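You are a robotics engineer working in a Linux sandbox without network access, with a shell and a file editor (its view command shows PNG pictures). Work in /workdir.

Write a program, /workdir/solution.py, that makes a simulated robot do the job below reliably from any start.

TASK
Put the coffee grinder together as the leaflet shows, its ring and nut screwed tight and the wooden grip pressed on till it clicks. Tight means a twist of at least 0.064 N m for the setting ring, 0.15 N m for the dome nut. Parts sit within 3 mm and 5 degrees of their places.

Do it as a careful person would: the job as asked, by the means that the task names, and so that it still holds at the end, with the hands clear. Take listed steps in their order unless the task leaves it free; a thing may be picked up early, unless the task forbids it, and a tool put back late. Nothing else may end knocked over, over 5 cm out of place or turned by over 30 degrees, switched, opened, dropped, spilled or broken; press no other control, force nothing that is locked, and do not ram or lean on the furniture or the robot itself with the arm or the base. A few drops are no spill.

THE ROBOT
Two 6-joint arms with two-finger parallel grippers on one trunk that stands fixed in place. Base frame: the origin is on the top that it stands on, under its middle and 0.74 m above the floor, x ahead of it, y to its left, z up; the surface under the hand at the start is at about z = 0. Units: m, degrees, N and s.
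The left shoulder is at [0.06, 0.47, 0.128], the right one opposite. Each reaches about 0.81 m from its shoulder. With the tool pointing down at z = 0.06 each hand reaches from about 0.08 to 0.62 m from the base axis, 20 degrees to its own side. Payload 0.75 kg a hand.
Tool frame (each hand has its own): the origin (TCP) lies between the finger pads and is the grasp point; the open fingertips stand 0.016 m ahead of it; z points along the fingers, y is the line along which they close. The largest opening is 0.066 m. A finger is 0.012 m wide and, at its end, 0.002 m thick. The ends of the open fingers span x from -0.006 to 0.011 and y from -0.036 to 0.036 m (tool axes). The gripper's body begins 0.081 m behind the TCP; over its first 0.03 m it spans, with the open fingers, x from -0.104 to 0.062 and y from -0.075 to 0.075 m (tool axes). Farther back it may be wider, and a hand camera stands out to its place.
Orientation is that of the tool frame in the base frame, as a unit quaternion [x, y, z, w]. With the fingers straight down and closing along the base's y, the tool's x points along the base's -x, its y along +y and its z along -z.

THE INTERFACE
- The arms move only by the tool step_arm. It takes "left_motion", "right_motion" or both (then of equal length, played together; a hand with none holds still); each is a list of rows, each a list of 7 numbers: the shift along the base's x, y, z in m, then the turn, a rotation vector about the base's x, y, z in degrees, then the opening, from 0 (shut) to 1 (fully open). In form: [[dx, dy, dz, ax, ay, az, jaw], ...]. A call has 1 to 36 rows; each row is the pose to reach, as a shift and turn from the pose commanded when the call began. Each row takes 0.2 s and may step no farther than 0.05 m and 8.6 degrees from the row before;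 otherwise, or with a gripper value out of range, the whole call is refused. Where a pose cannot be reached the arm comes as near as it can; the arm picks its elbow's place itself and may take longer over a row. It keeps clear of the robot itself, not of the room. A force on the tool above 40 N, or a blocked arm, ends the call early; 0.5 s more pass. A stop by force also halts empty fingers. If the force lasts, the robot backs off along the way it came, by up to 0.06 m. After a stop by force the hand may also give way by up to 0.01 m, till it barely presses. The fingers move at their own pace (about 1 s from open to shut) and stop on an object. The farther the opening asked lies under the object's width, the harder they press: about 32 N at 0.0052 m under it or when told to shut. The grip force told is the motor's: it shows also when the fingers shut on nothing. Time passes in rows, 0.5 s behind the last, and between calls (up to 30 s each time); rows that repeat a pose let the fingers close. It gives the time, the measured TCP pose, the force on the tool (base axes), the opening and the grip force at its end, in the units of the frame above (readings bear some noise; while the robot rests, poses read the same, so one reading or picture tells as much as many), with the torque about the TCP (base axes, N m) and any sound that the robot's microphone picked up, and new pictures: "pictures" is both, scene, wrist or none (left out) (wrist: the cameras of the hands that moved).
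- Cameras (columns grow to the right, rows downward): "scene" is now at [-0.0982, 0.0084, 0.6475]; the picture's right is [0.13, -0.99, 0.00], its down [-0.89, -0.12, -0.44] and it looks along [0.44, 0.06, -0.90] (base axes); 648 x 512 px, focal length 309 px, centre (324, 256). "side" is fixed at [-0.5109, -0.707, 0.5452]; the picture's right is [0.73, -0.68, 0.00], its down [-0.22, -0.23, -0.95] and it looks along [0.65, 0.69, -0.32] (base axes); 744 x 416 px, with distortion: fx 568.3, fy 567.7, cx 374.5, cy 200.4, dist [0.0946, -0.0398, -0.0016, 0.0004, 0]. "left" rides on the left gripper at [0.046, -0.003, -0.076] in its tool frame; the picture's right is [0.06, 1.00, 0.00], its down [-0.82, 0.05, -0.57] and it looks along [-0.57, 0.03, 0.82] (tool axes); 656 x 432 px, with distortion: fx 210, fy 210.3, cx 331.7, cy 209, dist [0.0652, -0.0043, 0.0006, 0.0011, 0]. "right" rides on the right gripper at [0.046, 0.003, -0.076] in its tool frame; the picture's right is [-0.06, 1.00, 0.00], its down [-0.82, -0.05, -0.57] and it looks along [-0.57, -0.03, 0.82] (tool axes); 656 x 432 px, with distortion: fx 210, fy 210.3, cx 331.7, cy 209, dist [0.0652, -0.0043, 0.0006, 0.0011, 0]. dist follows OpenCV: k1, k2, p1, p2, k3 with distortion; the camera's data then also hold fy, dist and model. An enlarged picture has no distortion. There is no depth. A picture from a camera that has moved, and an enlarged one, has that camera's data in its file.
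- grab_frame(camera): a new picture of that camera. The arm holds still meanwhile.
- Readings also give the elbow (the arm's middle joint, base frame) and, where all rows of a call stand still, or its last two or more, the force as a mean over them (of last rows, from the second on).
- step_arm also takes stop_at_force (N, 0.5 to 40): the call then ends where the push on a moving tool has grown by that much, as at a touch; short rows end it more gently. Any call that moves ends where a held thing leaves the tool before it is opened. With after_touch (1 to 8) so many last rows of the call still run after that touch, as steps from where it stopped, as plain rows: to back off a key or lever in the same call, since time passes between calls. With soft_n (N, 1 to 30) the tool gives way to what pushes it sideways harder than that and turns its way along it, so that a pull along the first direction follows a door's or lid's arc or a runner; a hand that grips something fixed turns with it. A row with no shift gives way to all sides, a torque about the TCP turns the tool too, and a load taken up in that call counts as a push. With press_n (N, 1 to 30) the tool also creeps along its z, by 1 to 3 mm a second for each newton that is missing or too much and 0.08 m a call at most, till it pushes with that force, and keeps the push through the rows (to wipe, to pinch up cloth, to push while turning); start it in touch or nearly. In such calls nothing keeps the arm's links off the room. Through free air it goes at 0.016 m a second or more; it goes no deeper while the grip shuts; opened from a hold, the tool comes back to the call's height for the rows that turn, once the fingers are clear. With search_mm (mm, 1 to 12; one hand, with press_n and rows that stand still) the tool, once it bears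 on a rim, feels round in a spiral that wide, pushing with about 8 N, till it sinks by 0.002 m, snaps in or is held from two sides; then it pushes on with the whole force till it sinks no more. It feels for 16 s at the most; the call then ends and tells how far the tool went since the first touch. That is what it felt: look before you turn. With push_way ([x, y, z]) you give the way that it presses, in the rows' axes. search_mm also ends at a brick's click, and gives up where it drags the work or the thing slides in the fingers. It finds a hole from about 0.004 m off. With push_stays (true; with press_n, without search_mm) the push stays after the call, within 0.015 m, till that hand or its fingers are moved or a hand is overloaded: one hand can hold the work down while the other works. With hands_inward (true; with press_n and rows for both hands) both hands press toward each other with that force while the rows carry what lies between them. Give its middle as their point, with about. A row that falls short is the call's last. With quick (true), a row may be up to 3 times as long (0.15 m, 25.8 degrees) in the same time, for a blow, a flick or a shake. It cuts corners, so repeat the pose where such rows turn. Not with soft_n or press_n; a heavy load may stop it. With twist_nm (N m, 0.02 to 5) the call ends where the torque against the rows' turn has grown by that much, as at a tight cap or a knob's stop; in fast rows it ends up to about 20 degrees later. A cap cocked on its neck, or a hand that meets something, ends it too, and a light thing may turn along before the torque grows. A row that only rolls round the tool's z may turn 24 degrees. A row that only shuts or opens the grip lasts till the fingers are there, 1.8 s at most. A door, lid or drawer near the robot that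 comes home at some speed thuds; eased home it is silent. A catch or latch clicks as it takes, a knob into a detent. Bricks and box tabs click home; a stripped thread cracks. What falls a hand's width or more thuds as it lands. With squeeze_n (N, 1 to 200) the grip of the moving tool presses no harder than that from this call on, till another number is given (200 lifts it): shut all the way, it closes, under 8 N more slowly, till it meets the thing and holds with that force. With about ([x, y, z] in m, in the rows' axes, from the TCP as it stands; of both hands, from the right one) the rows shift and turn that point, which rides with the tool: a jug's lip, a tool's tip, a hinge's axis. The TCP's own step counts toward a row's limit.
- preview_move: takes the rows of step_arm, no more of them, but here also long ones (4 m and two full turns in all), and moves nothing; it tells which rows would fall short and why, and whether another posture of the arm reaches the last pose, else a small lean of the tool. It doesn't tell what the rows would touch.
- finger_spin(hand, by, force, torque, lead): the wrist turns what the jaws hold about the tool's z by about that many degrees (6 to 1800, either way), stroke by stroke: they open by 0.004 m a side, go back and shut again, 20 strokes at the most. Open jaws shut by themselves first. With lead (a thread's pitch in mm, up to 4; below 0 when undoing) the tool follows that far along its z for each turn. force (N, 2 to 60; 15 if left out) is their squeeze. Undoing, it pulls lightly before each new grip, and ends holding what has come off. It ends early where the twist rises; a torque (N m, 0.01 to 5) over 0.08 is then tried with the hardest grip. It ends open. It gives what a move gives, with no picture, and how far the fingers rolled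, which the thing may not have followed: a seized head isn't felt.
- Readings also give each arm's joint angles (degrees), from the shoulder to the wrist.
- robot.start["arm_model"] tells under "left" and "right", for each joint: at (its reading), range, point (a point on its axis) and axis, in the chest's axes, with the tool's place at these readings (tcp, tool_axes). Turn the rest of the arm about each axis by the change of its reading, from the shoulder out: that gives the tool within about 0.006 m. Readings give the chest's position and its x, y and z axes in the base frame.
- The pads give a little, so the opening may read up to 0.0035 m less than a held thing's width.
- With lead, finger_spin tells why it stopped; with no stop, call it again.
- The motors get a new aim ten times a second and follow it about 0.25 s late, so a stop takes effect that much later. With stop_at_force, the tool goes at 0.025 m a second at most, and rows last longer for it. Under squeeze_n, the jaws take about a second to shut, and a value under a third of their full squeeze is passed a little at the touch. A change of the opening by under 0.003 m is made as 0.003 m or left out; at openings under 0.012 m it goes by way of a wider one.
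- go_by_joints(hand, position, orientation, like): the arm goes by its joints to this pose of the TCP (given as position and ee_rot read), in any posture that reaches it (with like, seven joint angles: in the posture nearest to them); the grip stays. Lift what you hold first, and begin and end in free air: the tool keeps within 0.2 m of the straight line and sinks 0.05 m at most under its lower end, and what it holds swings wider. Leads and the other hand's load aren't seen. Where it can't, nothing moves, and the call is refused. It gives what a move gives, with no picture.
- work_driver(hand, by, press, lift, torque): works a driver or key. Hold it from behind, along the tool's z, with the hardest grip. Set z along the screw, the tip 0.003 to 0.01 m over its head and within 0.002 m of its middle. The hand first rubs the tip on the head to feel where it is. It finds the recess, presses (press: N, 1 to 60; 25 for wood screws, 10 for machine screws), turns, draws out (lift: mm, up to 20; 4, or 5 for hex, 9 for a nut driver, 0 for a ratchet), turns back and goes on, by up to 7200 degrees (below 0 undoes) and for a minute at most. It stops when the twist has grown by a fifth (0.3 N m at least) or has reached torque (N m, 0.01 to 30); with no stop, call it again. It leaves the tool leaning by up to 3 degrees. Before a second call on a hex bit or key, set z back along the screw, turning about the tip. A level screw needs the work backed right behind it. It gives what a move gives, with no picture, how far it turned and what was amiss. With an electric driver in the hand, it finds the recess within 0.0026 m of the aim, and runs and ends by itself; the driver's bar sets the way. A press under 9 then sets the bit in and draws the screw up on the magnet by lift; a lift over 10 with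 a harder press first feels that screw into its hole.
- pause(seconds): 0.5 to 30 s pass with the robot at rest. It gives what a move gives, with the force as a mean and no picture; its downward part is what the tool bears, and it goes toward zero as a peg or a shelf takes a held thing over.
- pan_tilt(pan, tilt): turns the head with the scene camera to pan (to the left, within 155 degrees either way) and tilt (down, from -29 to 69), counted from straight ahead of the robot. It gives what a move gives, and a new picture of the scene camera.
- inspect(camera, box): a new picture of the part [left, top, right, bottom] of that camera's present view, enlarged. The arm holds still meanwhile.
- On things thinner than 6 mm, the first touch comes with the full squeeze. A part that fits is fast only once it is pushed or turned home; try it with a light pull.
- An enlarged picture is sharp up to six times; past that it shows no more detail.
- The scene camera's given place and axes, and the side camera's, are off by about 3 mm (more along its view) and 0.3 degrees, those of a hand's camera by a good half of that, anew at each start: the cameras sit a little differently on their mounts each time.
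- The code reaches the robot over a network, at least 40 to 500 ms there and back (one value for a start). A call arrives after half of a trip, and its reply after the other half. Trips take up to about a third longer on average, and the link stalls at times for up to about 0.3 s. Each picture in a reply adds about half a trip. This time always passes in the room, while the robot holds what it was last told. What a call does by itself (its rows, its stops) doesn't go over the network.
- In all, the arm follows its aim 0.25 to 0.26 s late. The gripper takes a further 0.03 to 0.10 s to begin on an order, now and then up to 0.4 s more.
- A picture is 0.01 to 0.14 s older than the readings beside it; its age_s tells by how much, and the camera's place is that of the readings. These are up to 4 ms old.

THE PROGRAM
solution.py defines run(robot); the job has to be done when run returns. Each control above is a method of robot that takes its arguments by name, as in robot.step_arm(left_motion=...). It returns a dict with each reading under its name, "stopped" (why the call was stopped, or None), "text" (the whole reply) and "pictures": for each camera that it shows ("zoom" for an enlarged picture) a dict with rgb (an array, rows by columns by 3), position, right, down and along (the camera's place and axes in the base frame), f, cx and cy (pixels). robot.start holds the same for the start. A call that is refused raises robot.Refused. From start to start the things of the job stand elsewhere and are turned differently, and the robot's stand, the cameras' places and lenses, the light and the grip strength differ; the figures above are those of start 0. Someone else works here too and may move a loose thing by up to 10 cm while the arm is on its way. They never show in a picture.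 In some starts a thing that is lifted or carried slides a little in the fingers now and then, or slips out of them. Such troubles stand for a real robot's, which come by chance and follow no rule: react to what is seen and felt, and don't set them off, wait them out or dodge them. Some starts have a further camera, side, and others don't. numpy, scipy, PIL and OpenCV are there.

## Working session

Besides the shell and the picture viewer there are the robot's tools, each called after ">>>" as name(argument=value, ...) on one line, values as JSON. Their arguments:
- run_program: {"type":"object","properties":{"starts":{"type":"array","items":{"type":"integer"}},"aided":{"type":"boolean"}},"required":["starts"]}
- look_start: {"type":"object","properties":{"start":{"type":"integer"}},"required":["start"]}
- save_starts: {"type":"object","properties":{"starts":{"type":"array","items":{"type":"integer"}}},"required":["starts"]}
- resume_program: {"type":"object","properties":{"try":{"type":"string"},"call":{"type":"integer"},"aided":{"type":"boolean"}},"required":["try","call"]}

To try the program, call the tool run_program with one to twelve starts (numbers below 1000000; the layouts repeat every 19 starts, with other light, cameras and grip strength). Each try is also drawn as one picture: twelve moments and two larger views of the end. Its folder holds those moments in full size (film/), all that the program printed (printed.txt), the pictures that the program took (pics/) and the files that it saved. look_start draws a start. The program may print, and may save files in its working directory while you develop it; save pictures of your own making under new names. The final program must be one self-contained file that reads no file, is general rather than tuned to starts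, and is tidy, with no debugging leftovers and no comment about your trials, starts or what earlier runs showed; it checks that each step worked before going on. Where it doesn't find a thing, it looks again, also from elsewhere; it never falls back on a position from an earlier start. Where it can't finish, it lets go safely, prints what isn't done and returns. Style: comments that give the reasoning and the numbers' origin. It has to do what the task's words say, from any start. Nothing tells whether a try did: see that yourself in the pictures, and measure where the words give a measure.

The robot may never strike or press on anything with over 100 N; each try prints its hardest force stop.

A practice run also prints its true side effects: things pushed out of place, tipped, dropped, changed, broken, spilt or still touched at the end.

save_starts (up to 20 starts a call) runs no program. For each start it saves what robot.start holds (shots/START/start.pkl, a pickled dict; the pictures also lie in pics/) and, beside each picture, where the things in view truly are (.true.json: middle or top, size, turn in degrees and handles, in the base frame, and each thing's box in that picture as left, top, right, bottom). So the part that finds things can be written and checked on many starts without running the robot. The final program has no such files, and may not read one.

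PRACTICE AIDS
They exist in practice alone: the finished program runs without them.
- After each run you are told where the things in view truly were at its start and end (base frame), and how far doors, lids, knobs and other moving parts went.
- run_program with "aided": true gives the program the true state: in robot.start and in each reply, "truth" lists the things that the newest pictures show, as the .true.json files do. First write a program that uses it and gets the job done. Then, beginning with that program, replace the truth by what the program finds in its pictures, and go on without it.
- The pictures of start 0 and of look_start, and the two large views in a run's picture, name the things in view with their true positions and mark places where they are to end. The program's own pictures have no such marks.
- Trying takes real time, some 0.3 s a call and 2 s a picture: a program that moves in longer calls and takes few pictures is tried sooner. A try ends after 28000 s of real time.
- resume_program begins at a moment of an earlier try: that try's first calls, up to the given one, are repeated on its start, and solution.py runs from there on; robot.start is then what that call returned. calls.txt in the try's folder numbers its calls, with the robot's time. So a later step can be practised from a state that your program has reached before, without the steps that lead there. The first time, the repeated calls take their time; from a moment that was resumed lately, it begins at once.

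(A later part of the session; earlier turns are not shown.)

>>> run_program(starts=[175,184,188,172,180,181,186,174,179,183,187,171], aided=true)

```text
start 175: the program ran to its end; ended at 1683 s after 843 calls; force stops 0; side effects: none; picture: runs/036_start175/film.png
truly, at the start (base frame, m): grinder body middle [0.366, 0.14, 0.049], turned -82.0 degrees; grounds drawer middle [0.238, 0.354, 0.02], turned 108.0 degrees; ring burr middle [0.234, 0.466, 0.012], turned 167.0 degrees; burr shaft middle [0.366, -0.239, 0.075], turned -115.0 degrees; spring middle [0.414, 0.034, 0.012], turned 124.0 degrees; copper hopper middle [0.415, 0.359, 0.03], turned -146.0 degrees; star washer middle [0.335, -0.164, 0.02], turned -115.0 degrees; spacer middle [0.221, 0.071, 0.007], turned 37.0 degrees; crank middle [0.214, 0.006, 0.013], turned -169.0 degrees; setting ring middle [0.191, 0.172, 0.007], turned 123.0 degrees; dome nut middle [0.474, 0.056, 0.01], turned -1.0 degrees; wooden grip middle [0.476, -0.05, 0.018], turned 4.0 degrees; parts board middle [0.304, -0.182, 0.015], turned -115.0 degrees; leaf pane middle [0.335, -0.407, 0.046], turned -90.0 degrees; blue pane middle [0.25, -0.407, 0.046], turned -90.0 degrees; amber pane middle [0.42, -0.407, 0.046], turned -90.0 degrees
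truly, at the end (base frame, m): grinder body middle [0.271, 0.044, 0.049], turned 177.0 degrees; grounds drawer middle [0.272, 0.062, 0.032], turned 177.0 degrees; ring burr middle [0.271, 0.044, 0.087], turned 177.0 degrees; burr shaft middle [0.271, 0.044, 0.121], turned 172.0 degrees; spring middle [0.271, 0.045, 0.11], turned 7.0 degrees; copper hopper middle [0.271, 0.044, 0.119], turned -3.0 degrees; star washer middle [0.271, 0.044, 0.154], turned -93.0 degrees; spacer middle [0.271, 0.044, 0.163], turned 138.0 degrees; crank middle [0.228, 0.045, 0.182], turned 178.0 degrees; setting ring middle [0.271, 0.044, 0.146], turned 165.0 degrees; dome nut middle [0.27, 0.044, 0.187], turned 133.0 degrees; wooden grip middle [0.185, 0.047, 0.196], turned -71.0 degrees; tulip pane middle [0.25, -0.493, 0.046], turned -90.0 degrees; amber pane middle [0.335, -0.493, 0.046], turned -90.0 degrees; blue pane middle [0.42, -0.493, 0.046], turned -90.0 degrees; blue pane middle [0.25, -0.407, 0.046], turned -90.0 degrees
truly, parts that move: hall door handle turns from 0 (shut) to 40 (open) degrees: -0 at the start, -0 to -0 on the way, -0 at the end
calls 843 real 3265

start 184: the program ran to its end; ended at 1747 s after 861 calls; force stops 0; side effects: none; picture: runs/036_start184/film.png
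truly, at the start (base frame, m): grinder body middle [0.327, 0.197, 0.049], turned 119.0 degrees; grounds drawer middle [0.107, 0.32, 0.02], turned 96.0 degrees; ring burr middle [0.118, 0.615, 0.012], turned -133.0 degrees; burr shaft middle [0.324, -0.034, 0.075], turned -97.0 degrees; spring middle [0.478, 0.202, 0.012], turned 36.0 degrees; copper hopper middle [0.343, 0.559, 0.03], turned 107.0 degrees; star washer middle [0.271, 0.028, 0.02], turned -97.0 degrees; spacer middle [0.101, 0.246, 0.007], turned -158.0 degrees; crank middle [0.467, 0.004, 0.013], turned -167.0 degrees; setting ring middle [0.272, 0.381, 0.007], turned -62.0 degrees; dome nut middle [0.299, -0.12, 0.01], turned -27.0 degrees; wooden grip middle [0.291, -0.174, 0.018], turned 72.0 degrees; amber pane middle [0.285, -0.343, 0.046], turned -90.0 degrees; blue pane middle [0.37, -0.343, 0.046], turned -90.0 degrees; tulip pane middle [0.2, -0.343, 0.046], turned -90.0 degrees; leaf pane middle [0.285, -0.257, 0.046], turned -90.0 degrees
truly, at the end (base frame, m): grinder body middle [0.227, 0.149, 0.049], turned 99.0 degrees; grounds drawer middle [0.245, 0.151, 0.032], turned 99.0 degrees; ring burr middle [0.227, 0.149, 0.087], turned 100.0 degrees; burr shaft middle [0.227, 0.149, 0.121], turned 94.0 degrees; spring middle [0.227, 0.15, 0.11], turned -137.0 degrees; copper hopper middle [0.228, 0.149, 0.119], turned -81.0 degrees; star washer middle [0.228, 0.149, 0.154], turned -84.0 degrees; spacer middle [0.228, 0.149, 0.163], turned -91.0 degrees; crank middle [0.221, 0.191, 0.182], turned 99.0 degrees; setting ring middle [0.228, 0.149, 0.146], turned -110.0 degrees; dome nut middle [0.228, 0.15, 0.187], turned 99.0 degrees; wooden grip middle [0.214, 0.234, 0.196], turned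 152.0 degrees; grinder leaflet middle [0.553, 0.496, 0.133], turned -89.0 degrees; tulip pane middle [0.2, -0.343, 0.046], turned -90.0 degrees; amber pane middle [0.285, -0.343, 0.046], turned -90.0 degrees
calls 861 real 3470

start 188: the program ran to its end; ended at 1588 s after 842 calls; force stops 0; side effects: none; picture: runs/036_start188/film.png
truly, at the start (base frame, m): grinder body middle [0.396, 0.332, 0.049], turned -29.0 degrees; grounds drawer middle [0.203, 0.425, 0.02], turned -10.0 degrees; ring burr middle [0.2, 0.148, 0.012], turned -75.0 degrees; burr shaft middle [0.368, -0.195, 0.075], turned -112.0 degrees; spring middle [0.33, 0.024, 0.012], turned -45.0 degrees; copper hopper middle [0.349, 0.144, 0.03], turned -3.0 degrees; star washer middle [0.334, -0.121, 0.02], turned -112.0 degrees; spacer middle [0.356, -0.024, 0.007], turned -92.0 degrees; crank middle [0.283, -0.222, 0.013], turned 173.0 degrees; setting ring middle [0.201, 0.068, 0.007], turned 66.0 degrees; dome nut middle [0.385, 0.018, 0.01], turned 3.0 degrees; wooden grip middle [0.514, 0.137, 0.018], turned -50.0 degrees; parts board middle [0.304, -0.141, 0.015], turned -112.0 degrees; grinder leaflet middle [0.597, 0.393, 0.133], turned -89.0 degrees; blue pane middle [0.25, -0.407, 0.046], turned -90.0 degrees; leaf pane middle [0.335, -0.407, 0.046], turned -90.0 degrees
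truly, at the end (base frame, m): grinder body middle [0.221, 0.071, 0.049], turned -169.0 degrees; grounds drawer middle [0.218, 0.089, 0.032], turned -169.0 degrees; ring burr middle [0.222, 0.071, 0.087], turned 11.0 degrees; burr shaft middle [0.221, 0.07, 0.121], turned -176.0 degrees; spring middle [0.221, 0.07, 0.11], turned -46.0 degrees; copper hopper middle [0.221, 0.07, 0.119], turned 11.0 degrees; star washer middle [0.221, 0.07, 0.154], turned -80.0 degrees; spacer middle [0.221, 0.07, 0.163], turned -46.0 degrees; crank middle [0.179, 0.062, 0.182], turned -170.0 degrees; setting ring middle [0.221, 0.07, 0.146], turned 48.0 degrees; dome nut middle [0.221, 0.07, 0.187], turned -170.0 degrees; wooden grip middle [0.137, 0.054, 0.196], turned 51.0 degrees; tulip pane middle [0.25, -0.493, 0.046], turned -90.0 degrees; amber pane middle [0.335, -0.493, 0.046], turned -90.0 degrees; blue pane middle [0.42, -0.493, 0.046], turned -90.0 degrees; blue pane middle [0.25, -0.407, 0.046], turned -90.0 degrees
truly, parts that move: hall door handle turns from 0 (shut) to 40 (open) degrees: -0 at the start, -0 to -0 on the way, -0 at the end
calls 842 real 3273

start 172: the program ran to its end; ended at 1725 s after 889 calls; force stops 0; side effects: none; picture: runs/036_start172/film.png
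truly, at the start (base frame, m): grinder body middle [0.327, 0.189, 0.049], turned 117.0 degrees; grounds drawer middle [0.121, 0.075, 0.02], turned -103.0 degrees; ring burr middle [0.229, 0.522, 0.012], turned -5.0 degrees; burr shaft middle [0.422, -0.164, 0.075], turned -88.0 degrees; spring middle [0.492, -0.149, 0.012], turned 31.0 degrees; copper hopper middle [0.409, 0.399, 0.03], turned -21.0 degrees; star washer middle [0.36, -0.112, 0.02], turned -88.0 degrees; spacer middle [0.465, 0.231, 0.007], turned -154.0 degrees; crank middle [0.305, -0.219, 0.013], turned 11.0 degrees; setting ring middle [0.182, -0.012, 0.007], turned 6.0 degrees; dome nut middle [0.464, 0.005, 0.01], turned -117.0 degrees; wooden grip middle [0.432, 0.07, 0.018], turned 54.0 degrees; parts board middle [0.341, -0.142, 0.015], turned -88.0 degrees; leaf pane middle [0.335, -0.407, 0.046], turned -90.0 degrees; amber pane middle [0.42, -0.407, 0.046], turned -90.0 degrees; blue pane middle [0.25, -0.407, 0.046], turned -90.0 degrees
truly, at the end (base frame, m): grinder body middle [0.286, 0.07, 0.049], turned 138.0 degrees; grounds drawer middle [0.298, 0.083, 0.032], turned 138.0 degrees; ring burr middle [0.286, 0.07, 0.087], turned -42.0 degrees; burr shaft middle [0.286, 0.069, 0.121], turned 132.0 degrees; spring middle [0.286, 0.069, 0.11], turned -38.0 degrees; copper hopper middle [0.286, 0.069, 0.119], turned -42.0 degrees; star washer middle [0.286, 0.069, 0.154], turned -43.0 degrees; spacer middle [0.286, 0.069, 0.163], turned 8.0 degrees; crank middle [0.254, 0.097, 0.182], turned 139.0 degrees; setting ring middle [0.286, 0.069, 0.146], turned -25.0 degrees; dome nut middle [0.286, 0.069, 0.187], turned 4.0 degrees; wooden grip middle [0.222, 0.126, 0.196], turned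 -49.0 degrees; tulip pane middle [0.25, -0.493, 0.046], turned -90.0 degrees; amber pane middle [0.335, -0.493, 0.046], turned -90.0 degrees; blue pane middle [0.42, -0.493, 0.046], turned -90.0 degrees; blue pane middle [0.25, -0.407, 0.046], turned -90.0 degrees
Trouble: the grounds drawer is not where it was.
calls 889 real 3474

start 180: the program ran to its end; ended at 1508 s after 790 calls; force stops 0; side effects: none; picture: runs/036_start180/film.png
truly, at the start (base frame, m): grinder body middle [0.319, 0.083, 0.049], turned -84.0 degrees; grounds drawer middle [0.235, 0.255, 0.02], turned 89.0 degrees; ring burr middle [0.157, 0.339, 0.012], turned 128.0 degrees; burr shaft middle [0.429, -0.164, 0.075], turned -85.0 degrees; spring middle [0.423, -0.014, 0.012], turned 125.0 degrees; copper hopper middle [0.425, 0.223, 0.03], turned -98.0 degrees; star washer middle [0.365, -0.114, 0.02], turned -85.0 degrees; spacer middle [0.376, -0.278, 0.007], turned -4.0 degrees; crank middle [0.186, -0.018, 0.013], turned -172.0 degrees; setting ring middle [0.503, 0.007, 0.007], turned 44.0 degrees; dome nut middle [0.333, -0.284, 0.01], turned -7.0 degrees; wooden grip middle [0.28, -0.026, 0.018], turned 52.0 degrees; parts board middle [0.348, -0.145, 0.015], turned -85.0 degrees; leaf pane middle [0.335, -0.407, 0.046], turned -90.0 degrees; blue pane middle [0.25, -0.407, 0.046], turned -90.0 degrees; amber pane middle [0.42, -0.407, 0.046], turned -90.0 degrees
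truly, at the end (base frame, m): grinder body middle [0.214, 0.127, 0.049], turned -163.0 degrees; grounds drawer middle [0.21, 0.145, 0.032], turned -163.0 degrees; ring burr middle [0.214, 0.127, 0.087], turned 17.0 degrees; burr shaft middle [0.215, 0.127, 0.121], turned -6.0 degrees; spring middle [0.215, 0.127, 0.11], turned 130.0 degrees; copper hopper middle [0.215, 0.127, 0.119], turned 16.0 degrees; star washer middle [0.215, 0.127, 0.154], turned -118.0 degrees; spacer middle [0.214, 0.127, 0.163], turned 70.0 degrees; crank middle [0.258, 0.123, 0.175], turned -6.0 degrees; setting ring middle [0.215, 0.127, 0.146], turned 17.0 degrees; dome nut middle [0.215, 0.127, 0.193], turned 148.0 degrees; wooden grip middle [0.28, -0.026, 0.018], turned 52.0 degrees; tulip pane middle [0.25, -0.493, 0.046], turned -90.0 degrees; amber pane middle [0.335, -0.493, 0.046], turned -90.0 degrees; blue pane middle [0.42, -0.493, 0.046], turned -90.0 degrees; blue pane middle [0.25, -0.407, 0.046], turned -90.0 degrees
truly, parts that move: hall door handle turns from 0 (shut) to 40 (open) degrees: -0 at the start, -0 to -0 on the way, -0 at the end
Trouble: the ring burr has slipped out of the fingers.
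Trouble: the copper hopper is not where it was.
Trouble: the fingers missed the copper hopper.
Trouble: the copper hopper is not where it was.
Trouble: the dome nut has slipped out of the fingers.
Trouble: no hand can hold the crank.
Trouble: no hand can hold the crank.
Trouble: no hand can hold the crank.
Trouble: no hand can hold the crank.
FAILED Trouble('no hand can hold the crank')
calls 790 real 2464

start 181: the program ran to its end; ended at 1494 s after 839 calls; force stops 0; side effects: none; picture: runs/036_start181/film.png
truly, at the start (base frame, m): grinder body middle [0.145, 0.236, 0.049], turned 68.0 degrees; grounds drawer middle [0.412, 0.136, 0.02], turned 128.0 degrees; ring burr middle [0.319, 0.561, 0.012], turned 0.0 degrees; burr shaft middle [0.394, -0.078, 0.075], turned -89.0 degrees; spring middle [0.373, 0.281, 0.012], turned -115.0 degrees; copper hopper middle [0.389, 0.404, 0.03], turned 145.0 degrees; star washer middle [0.333, -0.024, 0.02], turned -89.0 degrees; spacer middle [0.418, 0.035, 0.007], turned -163.0 degrees; crank middle [0.274, 0.075, 0.013], turned 118.0 degrees; setting ring middle [0.312, 0.253, 0.007], turned 175.0 degrees; dome nut middle [0.181, 0.11, 0.01], turned 19.0 degrees; wooden grip middle [0.267, -0.186, 0.018], turned -35.0 degrees; amber pane middle [0.335, -0.393, 0.046], turned -90.0 degrees; tulip pane middle [0.25, -0.393, 0.046], turned -90.0 degrees; blue pane middle [0.42, -0.393, 0.046], turned -90.0 degrees; leaf pane middle [0.335, -0.307, 0.046], turned -90.0 degrees
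truly, at the end (base frame, m): grinder body middle [0.22, 0.09, 0.049], turned 68.0 degrees; grounds drawer middle [0.237, 0.083, 0.032], turned 68.0 degrees; ring burr middle [0.22, 0.091, 0.087], turned -113.0 degrees; burr shaft middle [0.22, 0.09, 0.121], turned 60.0 degrees; spring middle [0.221, 0.09, 0.11], turned -54.0 degrees; copper hopper middle [0.22, 0.09, 0.119], turned 68.0 degrees; star washer middle [0.22, 0.09, 0.154], turned -24.0 degrees; spacer middle [0.22, 0.09, 0.163], turned 177.0 degrees; crank middle [0.237, 0.129, 0.182], turned 67.0 degrees; setting ring middle [0.22, 0.09, 0.146], turned 136.0 degrees; dome nut middle [0.221, 0.091, 0.187], turned 22.0 degrees; wooden grip middle [0.254, 0.169, 0.196], turned 167.0 degrees; tulip pane middle [0.25, -0.393, 0.046], turned -90.0 degrees; amber pane middle [0.335, -0.393, 0.046], turned -90.0 degrees; blue pane middle [0.42, -0.393, 0.046], turned -90.0 degrees
calls 839 real 3129

start 186: the program ran to its end; ended at 1400 s after 820 calls; force stops 0; side effects: none; picture: runs/036_start186/film.png
truly, at the start (base frame, m): grinder body middle [0.195, 0.21, 0.049], turned 178.0 degrees; grounds drawer middle [0.342, 0.472, 0.02], turned -93.0 degrees; ring burr middle [0.196, 0.342, 0.012], turned -95.0 degrees; burr shaft middle [0.294, -0.197, 0.075], turned -111.0 degrees; spring middle [0.157, 0.073, 0.012], turned 178.0 degrees; copper hopper middle [0.336, 0.251, 0.03], turned 118.0 degrees; star washer middle [0.257, -0.125, 0.02], turned -111.0 degrees; spacer middle [0.42, 0.081, 0.007], turned 174.0 degrees; crank middle [0.132, -0.065, 0.02], turned 144.0 degrees; setting ring middle [0.233, 0.096, 0.007], turned -78.0 degrees; dome nut middle [0.222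, -0.007, 0.01], turned -102.0 degrees; wooden grip middle [0.339, 0.023, 0.018], turned 32.0 degrees; parts board middle [0.228, -0.146, 0.015], turned -111.0 degrees; grinder leaflet middle [0.536, 0.345, 0.133], turned -91.0 degrees; amber pane middle [0.37, -0.357, 0.046], turned -90.0 degrees; leaf pane middle [0.285, -0.357, 0.046], turned -90.0 degrees
truly, at the end (base frame, m): grinder body middle [0.22, 0.128, 0.049], turned 178.0 degrees; grounds drawer middle [0.22, 0.146, 0.032], turned 178.0 degrees; ring burr middle [0.22, 0.128, 0.087], turned 179.0 degrees; burr shaft middle [0.22, 0.127, 0.121], turned 174.0 degrees; spring middle [0.22, 0.127, 0.11], turned -146.0 degrees; copper hopper middle [0.22, 0.127, 0.119], turned 178.0 degrees; star washer middle [0.22, 0.127, 0.154], turned -91.0 degrees; spacer middle [0.22, 0.127, 0.163], turned 108.0 degrees; crank middle [0.177, 0.128, 0.182], turned 179.0 degrees; setting ring middle [0.22, 0.127, 0.146], turned -111.0 degrees; dome nut middle [0.22, 0.127, 0.187], turned 89.0 degrees; wooden grip middle [0.134, 0.129, 0.196], turned -103.0 degrees; tulip pane middle [0.2, -0.443, 0.046], turned -90.0 degrees; amber pane middle [0.285, -0.443, 0.046], turned -90.0 degrees; blue pane middle [0.37, -0.443, 0.046], turned -90.0 degrees; pane rack middle [0.285, -0.4, 0.01], turned -90.0 degrees
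calls 820 real 2749

start 174: the program ran to its end; ended at 1784 s after 964 calls; force stops 1, the hardest at 40 N; side effects: none; picture: runs/036_start174/film.png
truly, at the start (base frame, m): grinder body middle [0.216, 0.126, 0.049], turned -86.0 degrees; grounds drawer middle [0.154, 0.274, 0.02], turned -70.0 degrees; ring burr middle [0.019, 0.301, 0.012], turned -138.0 degrees; burr shaft middle [0.243, -0.251, 0.075], turned -96.0 degrees; spring middle [0.358, -0.155, 0.012], turned 144.0 degrees; copper hopper middle [0.353, 0.216, 0.03], turned 6.0 degrees; star washer middle [0.189, -0.19, 0.02], turned -96.0 degrees; spacer middle [0.08, 0.033, 0.007], turned -161.0 degrees; crank middle [0.461, -0.201, 0.013], turned 4.0 degrees; setting ring middle [0.341, 0.044, 0.007], turned 52.0 degrees; dome nut middle [0.129, 0.003, 0.01], turned -83.0 degrees; wooden grip middle [0.254, -0.027, 0.018], turned 82.0 degrees; parts board middle [0.166, -0.217, 0.015], turned -96.0 degrees; grinder leaflet middle [0.559, 0.29, 0.133], turned -90.0 degrees; amber pane middle [0.37, -0.457, 0.046], turned -90.0 degrees; leaf pane middle [0.285, -0.457, 0.046], turned -90.0 degrees
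truly, at the end (base frame, m): grinder body middle [0.221, 0.112, 0.049], turned -166.0 degrees; grounds drawer middle [0.217, 0.129, 0.032], turned -166.0 degrees; ring burr middle [0.22, 0.111, 0.087], turned 15.0 degrees; burr shaft middle [0.221, 0.111, 0.121], turned -173.0 degrees; spring middle [0.222, 0.111, 0.11], turned 92.0 degrees; copper hopper middle [0.221, 0.111, 0.119], turned -166.0 degrees; star washer middle [0.221, 0.111, 0.154], turned -121.0 degrees; spacer middle [0.221, 0.111, 0.163], turned 110.0 degrees; crank middle [0.18, 0.101, 0.182], turned -166.0 degrees; setting ring middle [0.221, 0.111, 0.146], turned 45.0 degrees; dome nut middle [0.22, 0.111, 0.187], turned 59.0 degrees; wooden grip middle [0.138, 0.091, 0.196], turned -28.0 degrees; tulip pane middle [0.2, -0.543, 0.046], turned -90.0 degrees; amber pane middle [0.285, -0.543, 0.046], turned -90.0 degrees; blue pane middle [0.37, -0.543, 0.046], turned -90.0 degrees; blue pane middle [0.2, -0.457, 0.046], turned -90.0 degrees
truly, parts that move: hall door handle turns from 0 (shut) to 40 (open) degrees: -0 at the start, -0 to -0 on the way, -0 at the end
Trouble: the ring burr does not go down onto its seat.
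Trouble: the ring burr does not go down onto its seat.
Trouble: the right hand met something over the spacer.
calls 964 real 3639

start 179: the program ran to its end; ended at 1379 s after 794 calls; force stops 0; side effects: none; picture: runs/036_start179/film.png
truly, at the start (base frame, m): grinder body middle [0.332, 0.085, 0.049], turned -15.0 degrees; grounds drawer middle [0.247, 0.241, 0.02], turned -38.0 degrees; ring burr middle [0.296, 0.491, 0.012], turned 13.0 degrees; burr shaft middle [0.335, -0.133, 0.075], turned -95.0 degrees; spring middle [0.414, -0.058, 0.012], turned -155.0 degrees; copper hopper middle [0.42, 0.346, 0.03], turned -3.0 degrees; star washer middle [0.28, -0.073, 0.02], turned -95.0 degrees; spacer middle [0.073, -0.101, 0.007], turned 90.0 degrees; crank middle [0.159, 0.117, 0.013], turned 20.0 degrees; setting ring middle [0.416, -0.17, 0.007], turned -145.0 degrees; dome nut middle [0.272, -0.205, 0.01], turned 149.0 degrees; wooden grip middle [0.382, 0.22, 0.018], turned -129.0 degrees; parts board middle [0.257, -0.102, 0.015], turned -95.0 degrees; leaf pane middle [0.335, -0.407, 0.046], turned -90.0 degrees; blue pane middle [0.25, -0.407, 0.046], turned -90.0 degrees; amber pane middle [0.42, -0.407, 0.046], turned -90.0 degrees
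truly, at the end (base frame, m): grinder body middle [0.318, 0.049, 0.049], turned -159.0 degrees; grounds drawer middle [0.312, 0.067, 0.032], turned -159.0 degrees; ring burr middle [0.318, 0.05, 0.087], turned 21.0 degrees; burr shaft middle [0.317, 0.049, 0.121], turned -165.0 degrees; spring middle [0.318, 0.049, 0.11], turned 157.0 degrees; copper hopper middle [0.317, 0.049, 0.119], turned 21.0 degrees; star washer middle [0.317, 0.049, 0.154], turned -70.0 degrees; spacer middle [0.317, 0.048, 0.163], turned -1.0 degrees; crank middle [0.278, 0.033, 0.182], turned -159.0 degrees; setting ring middle [0.317, 0.049, 0.146], turned -141.0 degrees; dome nut middle [0.317, 0.048, 0.187], turned 22.0 degrees; wooden grip middle [0.238, 0.017, 0.195], turned 115.0 degrees; tulip pane middle [0.25, -0.493, 0.046], turned -90.0 degrees; amber pane middle [0.335, -0.493, 0.046], turned -90.0 degrees; blue pane middle [0.42, -0.493, 0.046], turned -90.0 degrees; blue pane middle [0.25, -0.407, 0.046], turned -90.0 degrees
truly, parts that move: hall door handle turns from 0 (shut) to 40 (open) degrees: -0 at the start, -0 to -0 on the way, -0 at the end
Trouble: the ring burr is not where it was.
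calls 794 real 2780

start 183: the program ran to its end; ended at 2809 s after 1278 calls; force stops 0; side effects: none; picture: runs/036_start183/film.png
truly, at the start (base frame, m): grinder body middle [0.201, 0.162, 0.049], turned -178.0 degrees; grounds drawer middle [0.259, 0.314, 0.02], turned -78.0 degrees; ring burr middle [0.122, 0.301, 0.012], turned 161.0 degrees; burr shaft middle [0.39, -0.246, 0.075], turned -112.0 degrees; spring middle [0.465, 0.072, 0.012], turned -82.0 degrees; copper hopper middle [0.275, 0.48, 0.03], turned 152.0 degrees; star washer middle [0.355, -0.172, 0.02], turned -112.0 degrees; spacer middle [0.347, 0.178, 0.007], turned 36.0 degrees; crank middle [0.228, -0.183, 0.029], turned 159.0 degrees; setting ring middle [0.528, 0.098, 0.007], turned -164.0 degrees; dome nut middle [0.3, 0.03, 0.01], turned 135.0 degrees; wooden grip middle [0.424, 0.299, 0.018], turned 5.0 degrees; parts board middle [0.325, -0.193, 0.015], turned -112.0 degrees; leaf pane middle [0.335, -0.407, 0.046], turned -90.0 degrees; blue pane middle [0.25, -0.407, 0.046], turned -90.0 degrees; amber pane middle [0.42, -0.407, 0.046], turned -90.0 degrees
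truly, at the end (base frame, m): grinder body middle [0.214, 0.128, 0.049], turned -177.0 degrees; grounds drawer middle [0.213, 0.147, 0.032], turned -177.0 degrees; ring burr middle [0.215, 0.128, 0.087], turned 2.0 degrees; burr shaft middle [0.214, 0.128, 0.121], turned 178.0 degrees; spring middle [0.213, 0.128, 0.11], turned -117.0 degrees; copper hopper middle [0.214, 0.128, 0.119], turned -177.0 degrees; star washer middle [0.214, 0.128, 0.154], turned -132.0 degrees; spacer middle [0.214, 0.128, 0.163], turned -1.0 degrees; crank middle [0.171, 0.124, 0.182], turned -176.0 degrees; setting ring middle [0.214, 0.128, 0.146], turned 99.0 degrees; dome nut middle [0.213, 0.127, 0.187], turned -86.0 degrees; wooden grip middle [0.128, 0.121, 0.196], turned -170.0 degrees; tulip pane middle [0.25, -0.493, 0.046], turned -90.0 degrees; amber pane middle [0.335, -0.493, 0.046], turned -90.0 degrees; blue pane middle [0.42, -0.493, 0.046], turned -90.0 degrees; blue pane middle [0.25, -0.407, 0.046], turned -90.0 degrees
truly, parts that move: hall door handle turns from 0 (shut) to 40 (open) degrees: -0 at the start, -0 to -0 on the way, -0 at the end
Trouble: the ring burr does not go down onto its seat.
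Trouble: the crank is not where it was.
Trouble: the crank is not seen on the shaft.
Trouble: the crank is not seen on the shaft.
Trouble: the wooden grip is not on its seat.
Trouble: the wooden grip cannot be found.
calls 1278 real 4688

start 187: the program ran to its end; ended at 1490 s after 754 calls; force stops 0; side effects: none; picture: runs/036_start187/film.png
truly, at the start (base frame, m): grinder body middle [0.201, -0.012, 0.049], turned 126.0 degrees; grounds drawer middle [0.361, 0.254, 0.02], turned -6.0 degrees; ring burr middle [0.144, 0.231, 0.012], turned 45.0 degrees; burr shaft middle [0.511, -0.099, 0.075], turned -62.0 degrees; spring middle [0.353, -0.353, 0.012], turned 171.0 degrees; copper hopper middle [0.403, 0.083, 0.03], turned 58.0 degrees; star washer middle [0.433, -0.079, 0.02], turned -62.0 degrees; spacer middle [0.424, -0.326, 0.007], turned 47.0 degrees; crank middle [0.332, -0.229, 0.017], turned 88.0 degrees; setting ring middle [0.239, 0.181, 0.007], turned 14.0 degrees; dome nut middle [0.477, -0.278, 0.01], turned 26.0 degrees; wooden grip middle [0.192, -0.266, 0.018], turned -45.0 degrees; parts board middle [0.429, -0.115, 0.015], turned -62.0 degrees; grinder leaflet middle [0.596, 0.244, 0.133], turned -88.0 degrees; leaf pane middle [0.335, -0.507, 0.046], turned -90.0 degrees; blue pane middle [0.25, -0.507, 0.046], turned -90.0 degrees
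truly, at the end (base frame, m): grinder body middle [0.208, -0.033, 0.049], turned 146.0 degrees; grounds drawer middle [0.219, -0.019, 0.032], turned 146.0 degrees; ring burr middle [0.208, -0.033, 0.087], turned 146.0 degrees; burr shaft middle [0.207, -0.033, 0.121], turned 49.0 degrees; spring middle [0.207, -0.033, 0.11], turned -55.0 degrees; copper hopper middle [0.208, -0.033, 0.119], turned 146.0 degrees; star washer middle [0.207, -0.033, 0.154], turned -34.0 degrees; spacer middle [0.207, -0.033, 0.163], turned 90.0 degrees; crank middle [0.171, -0.01, 0.182], turned 148.0 degrees; setting ring middle [0.208, -0.033, 0.146], turned -37.0 degrees; dome nut middle [0.207, -0.033, 0.188], turned 174.0 degrees; wooden grip middle [0.135, 0.013, 0.195], turned 61.0 degrees; tulip pane middle [0.25, -0.593, 0.046], turned -90.0 degrees; amber pane middle [0.335, -0.593, 0.046], turned -90.0 degrees; blue pane middle [0.25, -0.507, 0.046], turned -90.0 degrees; leaf pane middle [0.335, -0.507, 0.046], turned -90.0 degrees
truly, parts that move: hall door turns from 0 (shut) to 100 (open) degrees: 69 at the start, 69 to 69 on the way, 69 at the end; hall door handle turns from 0 (shut) to 40 (open) degrees: -0 at the start, -0 to -0 on the way, -0 at the end
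Trouble: the ring burr is not where it was.
calls 754 real 3112

start 171: the program ran to its end; ended at 1912 s after 903 calls; force stops 0; side effects: none; picture: runs/036_start171/film.png
truly, at the start (base frame, m): grinder body middle [0.351, 0.108, 0.049], turned -63.0 degrees; grounds drawer middle [0.215, 0.287, 0.02], turned 30.0 degrees; ring burr middle [0.082, 0.331, 0.012], turned -63.0 degrees; burr shaft middle [0.332, -0.161, 0.075], turned -104.0 degrees; spring middle [0.458, -0.105, 0.012], turned 55.0 degrees; copper hopper middle [0.408, 0.33, 0.03], turned -23.0 degrees; star washer middle [0.287, -0.093, 0.02], turned -104.0 degrees; spacer middle [0.526, 0.054, 0.007], turned -111.0 degrees; crank middle [0.15, -0.034, 0.013], turned -118.0 degrees; setting ring middle [0.411, 0.229, 0.007], turned 106.0 degrees; dome nut middle [0.22, 0.182, 0.01], turned 87.0 degrees; wooden grip middle [0.179, 0.1, 0.018], turned 140.0 degrees; parts board middle [0.26, -0.118, 0.015], turned -104.0 degrees; leaf pane middle [0.335, -0.407, 0.046], turned -90.0 degrees; blue pane middle [0.25, -0.407, 0.046], turned -90.0 degrees; grinder leaflet middle [0.593, 0.327, 0.133], turned -88.0 degrees
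truly, at the end (base frame, m): grinder body middle [0.317, 0.069, 0.049], turned 175.0 degrees; grounds drawer middle [0.319, 0.087, 0.032], turned 175.0 degrees; ring burr middle [0.317, 0.069, 0.087], turned 175.0 degrees; burr shaft middle [0.317, 0.069, 0.121], turned 169.0 degrees; spring middle [0.317, 0.068, 0.11], turned -37.0 degrees; copper hopper middle [0.317, 0.069, 0.119], turned -6.0 degrees; star washer middle [0.317, 0.068, 0.154], turned -51.0 degrees; spacer middle [0.317, 0.068, 0.163], turned 168.0 degrees; crank middle [0.274, 0.072, 0.182], turned 176.0 degrees; setting ring middle [0.317, 0.069, 0.146], turned 128.0 degrees; dome nut middle [0.316, 0.068, 0.187], turned -93.0 degrees; wooden grip middle [0.231, 0.075, 0.196], turned 55.0 degrees; tulip pane middle [0.25, -0.493, 0.046], turned -90.0 degrees; amber pane middle [0.335, -0.493, 0.046], turned -90.0 degrees; blue pane middle [0.42, -0.493, 0.046], turned -90.0 degrees; blue pane middle [0.25, -0.407, 0.046], turned -90.0 degrees
truly, parts that move: hall door handle turns from 0 (shut) to 40 (open) degrees: -0 at the start, -0 to -0 on the way, -0 at the end
Trouble: the ring burr does not go down onto its seat.
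calls 903 real 3654
```

```bash
cd /workdir/dev; for f in ../runs/036_start*/sum.txt; do echo $f | cut -c13-20; cut -c1-260 $f | tr -d "'" ; done
```

```text
start171
burr [0 0 0] 0@[318, 69, 87] low [13.4, 0.3] troubles [] 57s
burr [-1.2  0.2 -1.8] 0@[317, 69, 87] low [14.4, 14.3, 12.2, 14.4, 0.1] troubles [] 88s
burr [ 0.7  1.  -1.3] 0@[315, 67, 107] low [14.0, 13.7, 6.6, 12.1, 11.3, 9.8, 13.8, 12.6, 1.8, 14.4, 14.2, 3.3, 14.4, 14.1, 13.6] troubles [the ring burr does not go down onto its ] 165s
burr [-0.8 -0.9  1.5] 0@[318, 69, 87] low [14.5, 14.5, 14.1, 0.4] troubles [] 79s
grip [ 3.6 -1.6  0. ] 1@[338, -15, 196] low [15.4, 15.1, 18.1, 1.0] troubles [] 81s
start172
burr [0 0 0] 0@[286, 69, 87] low [0.5] troubles [] 47s
burr [-0.8  0.9  1.6] 0@[287, 69, 87] low [14.2, 13.8, 13.7, 13.2, -1.0] troubles [] 66s
burr [-1.2  0.1 -1.7] 0@[287, 69, 87] low [14.0, 9.8, 9.6, 1.1] troubles [] 66s
burr [-1.2  0.1  1.3] 0@[286, 69, 87] low [14.2, 11.6, 6.2, 14.0, 0.2] troubles [] 69s
grip [ 3.3 -2.3  0. ] 1@[314, -12, 196] low [0.0] troubles [] 53s
start174
burr [0 0 0] 0@[221, 112, 87] low [0.4] troubles [] 36s
burr [1.  0.7 0.9] 0@[222, 112, 87] low [14.0, 12.6, 0.2] troubles [] 45s
burr [-1.2  0.2  1.4] 3@[220, 110, 104] low [9.5, 8.4, 6.3, 3.4, 3.6, 3.6, 14.1, 11.8, 10.1, 14.2, 10.5, 9.5, 14.5, 10.9, 10.8] troubles [the ring burr does not go down onto its ] 142s
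burr [ 1.2  0.1 -1.4] 0@[219, 110, 107] low [9.7, 7.4, 5.0, 3.2, 3.2, 3.4, 10.8, 7.4, 3.5, 14.0, 12.4, 12.2, 14.4, 14.5, 14.6] troubles [the ring burr does not go down onto its ] 150s
grip [2.8 2.9 0. ] 1@[266, 37, 197] low [16.4, 16.9, 3.2] troubles [] 53s
start175
burr [0 0 0] 0@[271, 44, 87] low [13.9, 0.1] troubles [] 43s
burr [-1.1 -0.5  1.6] 0@[270, 44, 87] low [14.3, 13.5, 13.5, 14.2, 0.4] troubles [] 63s
burr [-1.1 -0.5  1.3] 0@[271, 44, 87] low [14.3, 13.9, 13.2, 0.3] troubles [] 58s
burr [-0.4  1.1  0.9] 0@[271, 44, 87] low [14.4, 14.6, 14.4, 12.7, 0.3] troubles [] 74s
grip [4.  0.2 0. ] 1@[264, -43, 195] low [17.5, 0.8] troubles [] 69s
start179
burr [0 0 0] 0@[377, 519, 12] low [] troubles [the ring burr is not where it was] 5s
burr [ 0.7  1.  -0.9] 0@[318, 49, 87] low [14.8, 0.5] troubles [] 40s
burr [ 1.1 -0.4  1.1] 0@[318, 49, 87] low [13.9, 9.4, -0.7] troubles [] 41s
burr [ 1.1  0.6 -0.9] 0@[318, 49, 87] low [14.1, 0.1] troubles [] 31s
grip [-1.6 -3.7  0. ] 1@[320, -37, 196] low [15.8, 2.4] troubles [] 50s
start180
burr [0 0 0] 0@[213, 126, 87] low [0.5] troubles [] 39s
burr [-0.9 -0.7 -1.1] 0@[214, 126, 87] low [13.1, 0.1] troubles [] 41s
burr [ 0.7 -1.   1.4] 0@[214, 127, 87] low [13.4, 13.3, 13.2, 14.6, 11.1, 12.3, 14.4, 14.5, 14.4, 12.9, 10.9, 1.9] troubles [] 126s
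burr [ 1.  -0.7 -1.7] 0@[214, 127, 87] low [] troubles [the ring burr has slipped out of the fin] 18s
start181
burr [0 0 0] 0@[220, 90, 87] low [13.2, 0.1] troubles [] 54s
burr [ 0.5 -1.1 -1.7] 0@[220, 90, 87] low [13.4, 12.2, -0.0] troubles [] 44s
burr [-0.8  0.9 -1.8] 0@[220, 90, 87] low [13.9, 13.8, 11.5, 13.4, 0.3] troubles [] 62s
burr [ 0.   1.2 -0.9] 0@[220, 89, 87] low [13.9, 10.0, 9.7, 14.1, 0.7] troubles [] 65s
grip [4.  0.1 0. ] 1@[281, 29, 196] low [0.9] troubles [] 50s
start183
burr [0 0 0] 0@[215, 128, 87] low [-0.3] troubles [] 43s
burr [-0.1  1.2 -1.6] 0@[214, 126, 107] low [11.7, 3.6, 2.6, 13.0, 4.0, 4.2, 10.4, 4.1, 4.2, 13.3, 12.6, 12.8, 14.1, 12.9, 13.1] troubles [the ring burr does not go down onto its ] 154s
burr [ 0.   1.2 -1.1] 0@[214, 128, 87] low [12.3, 9.2, 0.0] troubles [] 58s
burr [ 1.2  0.2 -1.1] 0@[215, 128, 87] low [12.9, -1.2] troubles [] 41s
grip [-3.6 -1.8  0. ] 125@[324, 131, 17] low [14.7, -1.9] troubles [] 55s
grip [0 0 0] 1@[287, 80, 196] low [0.9] troubles [] 60s
start184
burr [0 0 0] 0@[227, 148, 87] low [0.2] troubles [] 51s
burr [-1.1 -0.4 -1.8] 0@[227, 148, 87] low [14.2, 13.5, 12.7, 11.7, -0.4] troubles [] 72s
burr [ 1.1 -0.5 -1.6] 0@[227, 148, 87] low [14.2, 13.9, 13.3, 14.3, 0.1] troubles [] 73s
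burr [-1.1  0.6  1.7] 0@[227, 148, 87] low [14.1, 14.0, 13.8, 13.9, 0.2] troubles [] 69s
grip [ 2.3 -3.3  0. ] 1@[225, 62, 196] low [17.7, 16.1, 16.0, 6.7, 3.0] troubles [] 111s
start186
burr [0 0 0] 0@[220, 128, 87] low [13.0, -0.1] troubles [] 44s
burr [ 1.1  0.4 -1.6] 0@[220, 128, 87] low [14.2, 13.3, -0.4] troubles [] 42s
burr [ 1.  -0.6 -1.6] 0@[220, 128, 87] low [14.0, 12.6, 9.1, 0.4] troubles [] 60s
burr [-1.   0.6  1. ] 0@[220, 128, 87] low [13.7, -0.3] troubles [] 37s
grip [ 2.4 -3.2  0. ] 1@[263, 52, 196] low [0.6] troubles [] 39s
start187
burr [0 0 0] 0@[83, 247, 12] low [] troubles [the ring burr is not where it was] 8s
burr [-0.2  1.2 -1.7] 0@[208, -34, 87] low [14.2, 13.1, -0.0] troubles [] 72s
burr [ 0.7  1.  -1.7] 0@[208, -34, 87] low [12.7, 10.7, 9.7, 10.3, 1.4] troubles [] 81s
burr [ 1.  -0.7  1.6] 0@[208, -33, 87] low [12.3, 12.1, -0.8] troubles [] 51s
grip [3.4 2.2 0. ] 1@[254, 40, 196] low [15.9, 1.8] troubles [] 46s
start188
burr [0 0 0] 0@[221, 70, 87] low [0.3] troubles [] 32s
burr [-0.1  1.2 -1.2] 0@[221, 70, 87] low [10.2, -0.2] troubles [] 43s
burr [ 0.4 -1.1  1.2] 0@[222, 70, 87] low [13.6, -0.3] troubles [] 39s
burr [-0.3  1.2 -1.8] 0@[221, 70, 87] low [13.9, 9.9, 3.8, 10.1, 0.6] troubles [] 62s
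grip [2.  3.5 0. ] 1@[238, -14, 196] low [16.1, 17.1, 17.1, 2.3] troubles [] 75s
```

```bash
cd /workdir/dev; f=../runs/036_start180/log.txt; n=$(grep -n "dome nut has slipped" $f | head -1 | cut -d: -f1); sed -n "$((n-32)),\$p" $f | grep "crank\|TROUBLE\|=====\|nut\|>>" | cut -c1-150 | head -50
```

```text
[693|1353]   fit left crank 0.78 chi 0 sd 2.3 d [ 0.   0.2 -0.2] [ 0.2 -0.1 -0.1] f0693_7_l_crank.jpg
[693|1353] crank: believed [211.5 126.1 170.4] yaw -22.6 lean 0.4 | true(693) [214.2 126.7 170. ] yaw -22.0 tilt 1 top 0.195
[695|1357] -- see_crank left hand
[696|1357]   fit left crank 0.46 chi 6 sd 0.7 d [-0.7  1.5 -0. ] [ 2.3  6.5 -4.1] f0696_8_l_crank.jpg
[697|1357]   fit left crank 0.57 chi 5 sd 0.7 d [-0.8  1.5 -0.3] [ 1.2  7.3 -4.4] f0697_9_l_crank.jpg
[697|1357] crank: believed [212.8 125.8 170.4] yaw -14.0 lean 7.4 | true(697) [216.3 126.1 149. ] yaw -14.0 tilt 13 top 0.199
[697|1357] crank: believed [212.8 125.8 170.4] yaw -14.0 lean 7.4 | true(697) [216.3 126.1 149. ] yaw -14.0 tilt 13 top 0.199
[697|1357] ===== dome nut on
[697|1357] -- put_on dome nut burr shaft
[697|1357] -- close_on right hand dome nut
[702|1374]   fit right dome nut 0.61 chi 0 sd 1.5 d [-0.7 -0.1 -0.4] [ 0.1  0.9 -0.4] f0702_0_r_nut.jpg
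[704|1377]   fit right dome nut 0.57 chi 0 sd 0.3 d [-0.1  0.  -0.2] [-0.  -0.7  0.3] f0704_1_r_nut.jpg
[707|1382] dome nut: believed [ 328.8 -285.4    0.1] yaw 0.5 lean 0.1 | true(707) [ 333. -284.    0.] yaw -7.0 tilt 0 top 0.019
[708|1384]   >> step_arm stopped in row 5 (right hand): the held thing left the tool; the commanded pose is now the measured one 
[708|1384] TROUBLE the dome nut has slipped out of the fingers
[716|1396] -- see_crank
[717|1396]   fit scene crank 0.38 chi 3 sd 0.8 d [-0.2 -1.3 -0.5] [ 0.5 -2.1 -1.7] f0717_5_s_crank.jpg
[718|1396]   fit scene crank 0.60 chi 7 sd 0.8 d [-0.9 -0.4 -0.1] [-4.1 -6.3 -3.3] f0718_6_s_crank.jpg
[718|1396] crank: believed [212.5 127.6 169.4] yaw -7.6 lean 11.3 | true(718) [216.4 127.1 150. ] yaw -7.0 tilt 13 top 0.199
[719|1396]   fit scene dome nut 0.83 chi 0 sd 2.8 d [ 0.   0.3 -0.2] [-0.  -0.4 -0.6] f0719_7_s_nut.jpg
[719|1396]   fit scene dome nut 0.84 chi 7 sd 2.8 d [ 6.2 -4.3  2.5] [-0.  -0.1 -0.2] f0719_8_s_nut.jpg
[719|1396]   fit scene dome nut 0.71 chi 5 sd 2.9 d [-0.7 -0.6 -1. ] [-4.3 -0.9  6.7] f0719_9_s_nut.jpg
[719|1396]   fit scene dome nut 0.69 chi 5 sd 2.9 d [ 0.1  0.2 -1.5] [-3.3 -8.  -3. ] f0719_0_s_nut.jpg
[719|1396]   fit scene dome nut 0.71 chi 9 sd 2.9 d [ 3.4 -5.1  1.3] [-4.1 -0.3  6.7] f0719_1_s_nut.jpg
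[719|1396]   fit scene dome nut 0.63 chi 1 sd 2.9 d [-0.4  0.4 -0.2] [ 1.9 -1.1 -2.9] f0719_2_s_nut.jpg
[719|1396]   fit scene dome nut 0.77 chi 1 sd 2.8 d [ 0.1 -0.1  0.2] [-2.4  0.1  2.1] f0719_3_s_nut.jpg
[719|1396]   fit scene dome nut 0.78 chi 6 sd 2.8 d [ 5.8 -4.3  2. ] [-2.7  0.4  1.7] f0719_4_s_nut.jpg
[722|1396]   fit scene dome nut 0.82 chi 0 sd 2.8 d [ 0.   0.3 -0.2] [-0.  -0.5 -0.8] f0722_5_s_nut.jpg
[722|1396]   fit scene dome nut 0.84 chi 7 sd 2.8 d [ 6.  -4.6  2.7] [-0. -0. -0.] f0722_6_s_nut.jpg
[722|1396]   fit scene dome nut 0.71 chi 5 sd 2.9 d [-0.7 -0.5 -1. ] [-4.1 -0.9  6.6] f0722_7_s_nut.jpg
[722|1396]   fit scene dome nut 0.69 chi 6 sd 2.9 d [ 0.3 -0.1 -1.3] [-3.5 -8.2 -3.8] f0722_8_s_nut.jpg
[722|1396]   fit scene dome nut 0.73 chi 9 sd 2.9 d [ 3.4 -5.1  1.2] [-4.  -0.7  6.6] f0722_9_s_nut.jpg
[722|1396]   fit scene dome nut 0.79 chi 1 sd 2.8 d [ 0.  -0.1  0.2] [-2.4 -0.9 -1.4] f0722_0_s_nut.jpg
[722|1396]   fit scene dome nut 0.82 chi 7 sd 2.8 d [ 5.8 -4.3  2. ] [-2.9  0.3  1.3] f0722_1_s_nut.jpg
[728|1396]    place [ 330. -285.   10.] {dome nut}
[731|1422]   fit right dome nut 0.78 chi 0 sd 2.7 d [ 0.  -0.  -0.2] [ 0.  -0.4  0.2] f0731_2_r_nut.jpg
[731|1422]   fit right dome nut 0.75 chi 16 sd 2.8 d [ 0.5  5.5 11.2] [-0.  -1.6  0.7] f0731_3_r_nut.jpg
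[731|1422]   fit right dome nut 0.63 chi 3 sd 2.9 d [0.2 0.6 1.1] [ 4.7 -0.2  0.9] f0731_4_r_nut.jpg
[731|1422]   fit right dome nut 0.65 chi 6 sd 2.9 d [0.4 0.3 1. ] [ 4.1 -9.3  2. ] f0731_5_r_nut.jpg
[731|1422]   fit right dome nut 0.71 chi 4 sd 2.8 d [ 0.1 -0.8  2.5] [ 3.1 -1.2 -1.1] f0731_6_r_nut.jpg
[731|1422]   fit right dome nut 0.73 chi 14 sd 2.7 d [ 0.2 -5.7 -6.5] [ 2.5  0.5 -1.7] f0731_7_r_nut.jpg
[733|1427]   fit right dome nut 0.84 chi 1 sd 3.0 d [-0.4 -0.4 -0.7] [-0.1 -0.2  0.2] f0733_8_r_nut.jpg
[733|1427]    again dome nut tilt 0 0.78 -> 0.81 False
[734|1427]   fit right dome nut 0.78 chi 4 sd 3.0 d [ 4.5 -3.  -0.9] [-1.2 -0.9 -1. ] f0734_9_r_nut.jpg
[734|1427]    again dome nut tilt 175 0.73 -> 0.75 False
[735|1427]    again dome nut tilt 125 0.65 -> 0.54 False
[736|1427]    again dome nut tilt 90 0.55 -> 0.43 False
[737|1427]    again dome nut tilt 155 0.51 -> 0.5 False
[737|1427]    accept dome nut 0.81 109 tilt 0
[738|1427]   fit right dome nut 0.83 chi 1 sd 3.0 d [-0.4 -0.4 -0.7] [-0.1  0.2 -0.3] f0738_0_r_nut.jpg
```

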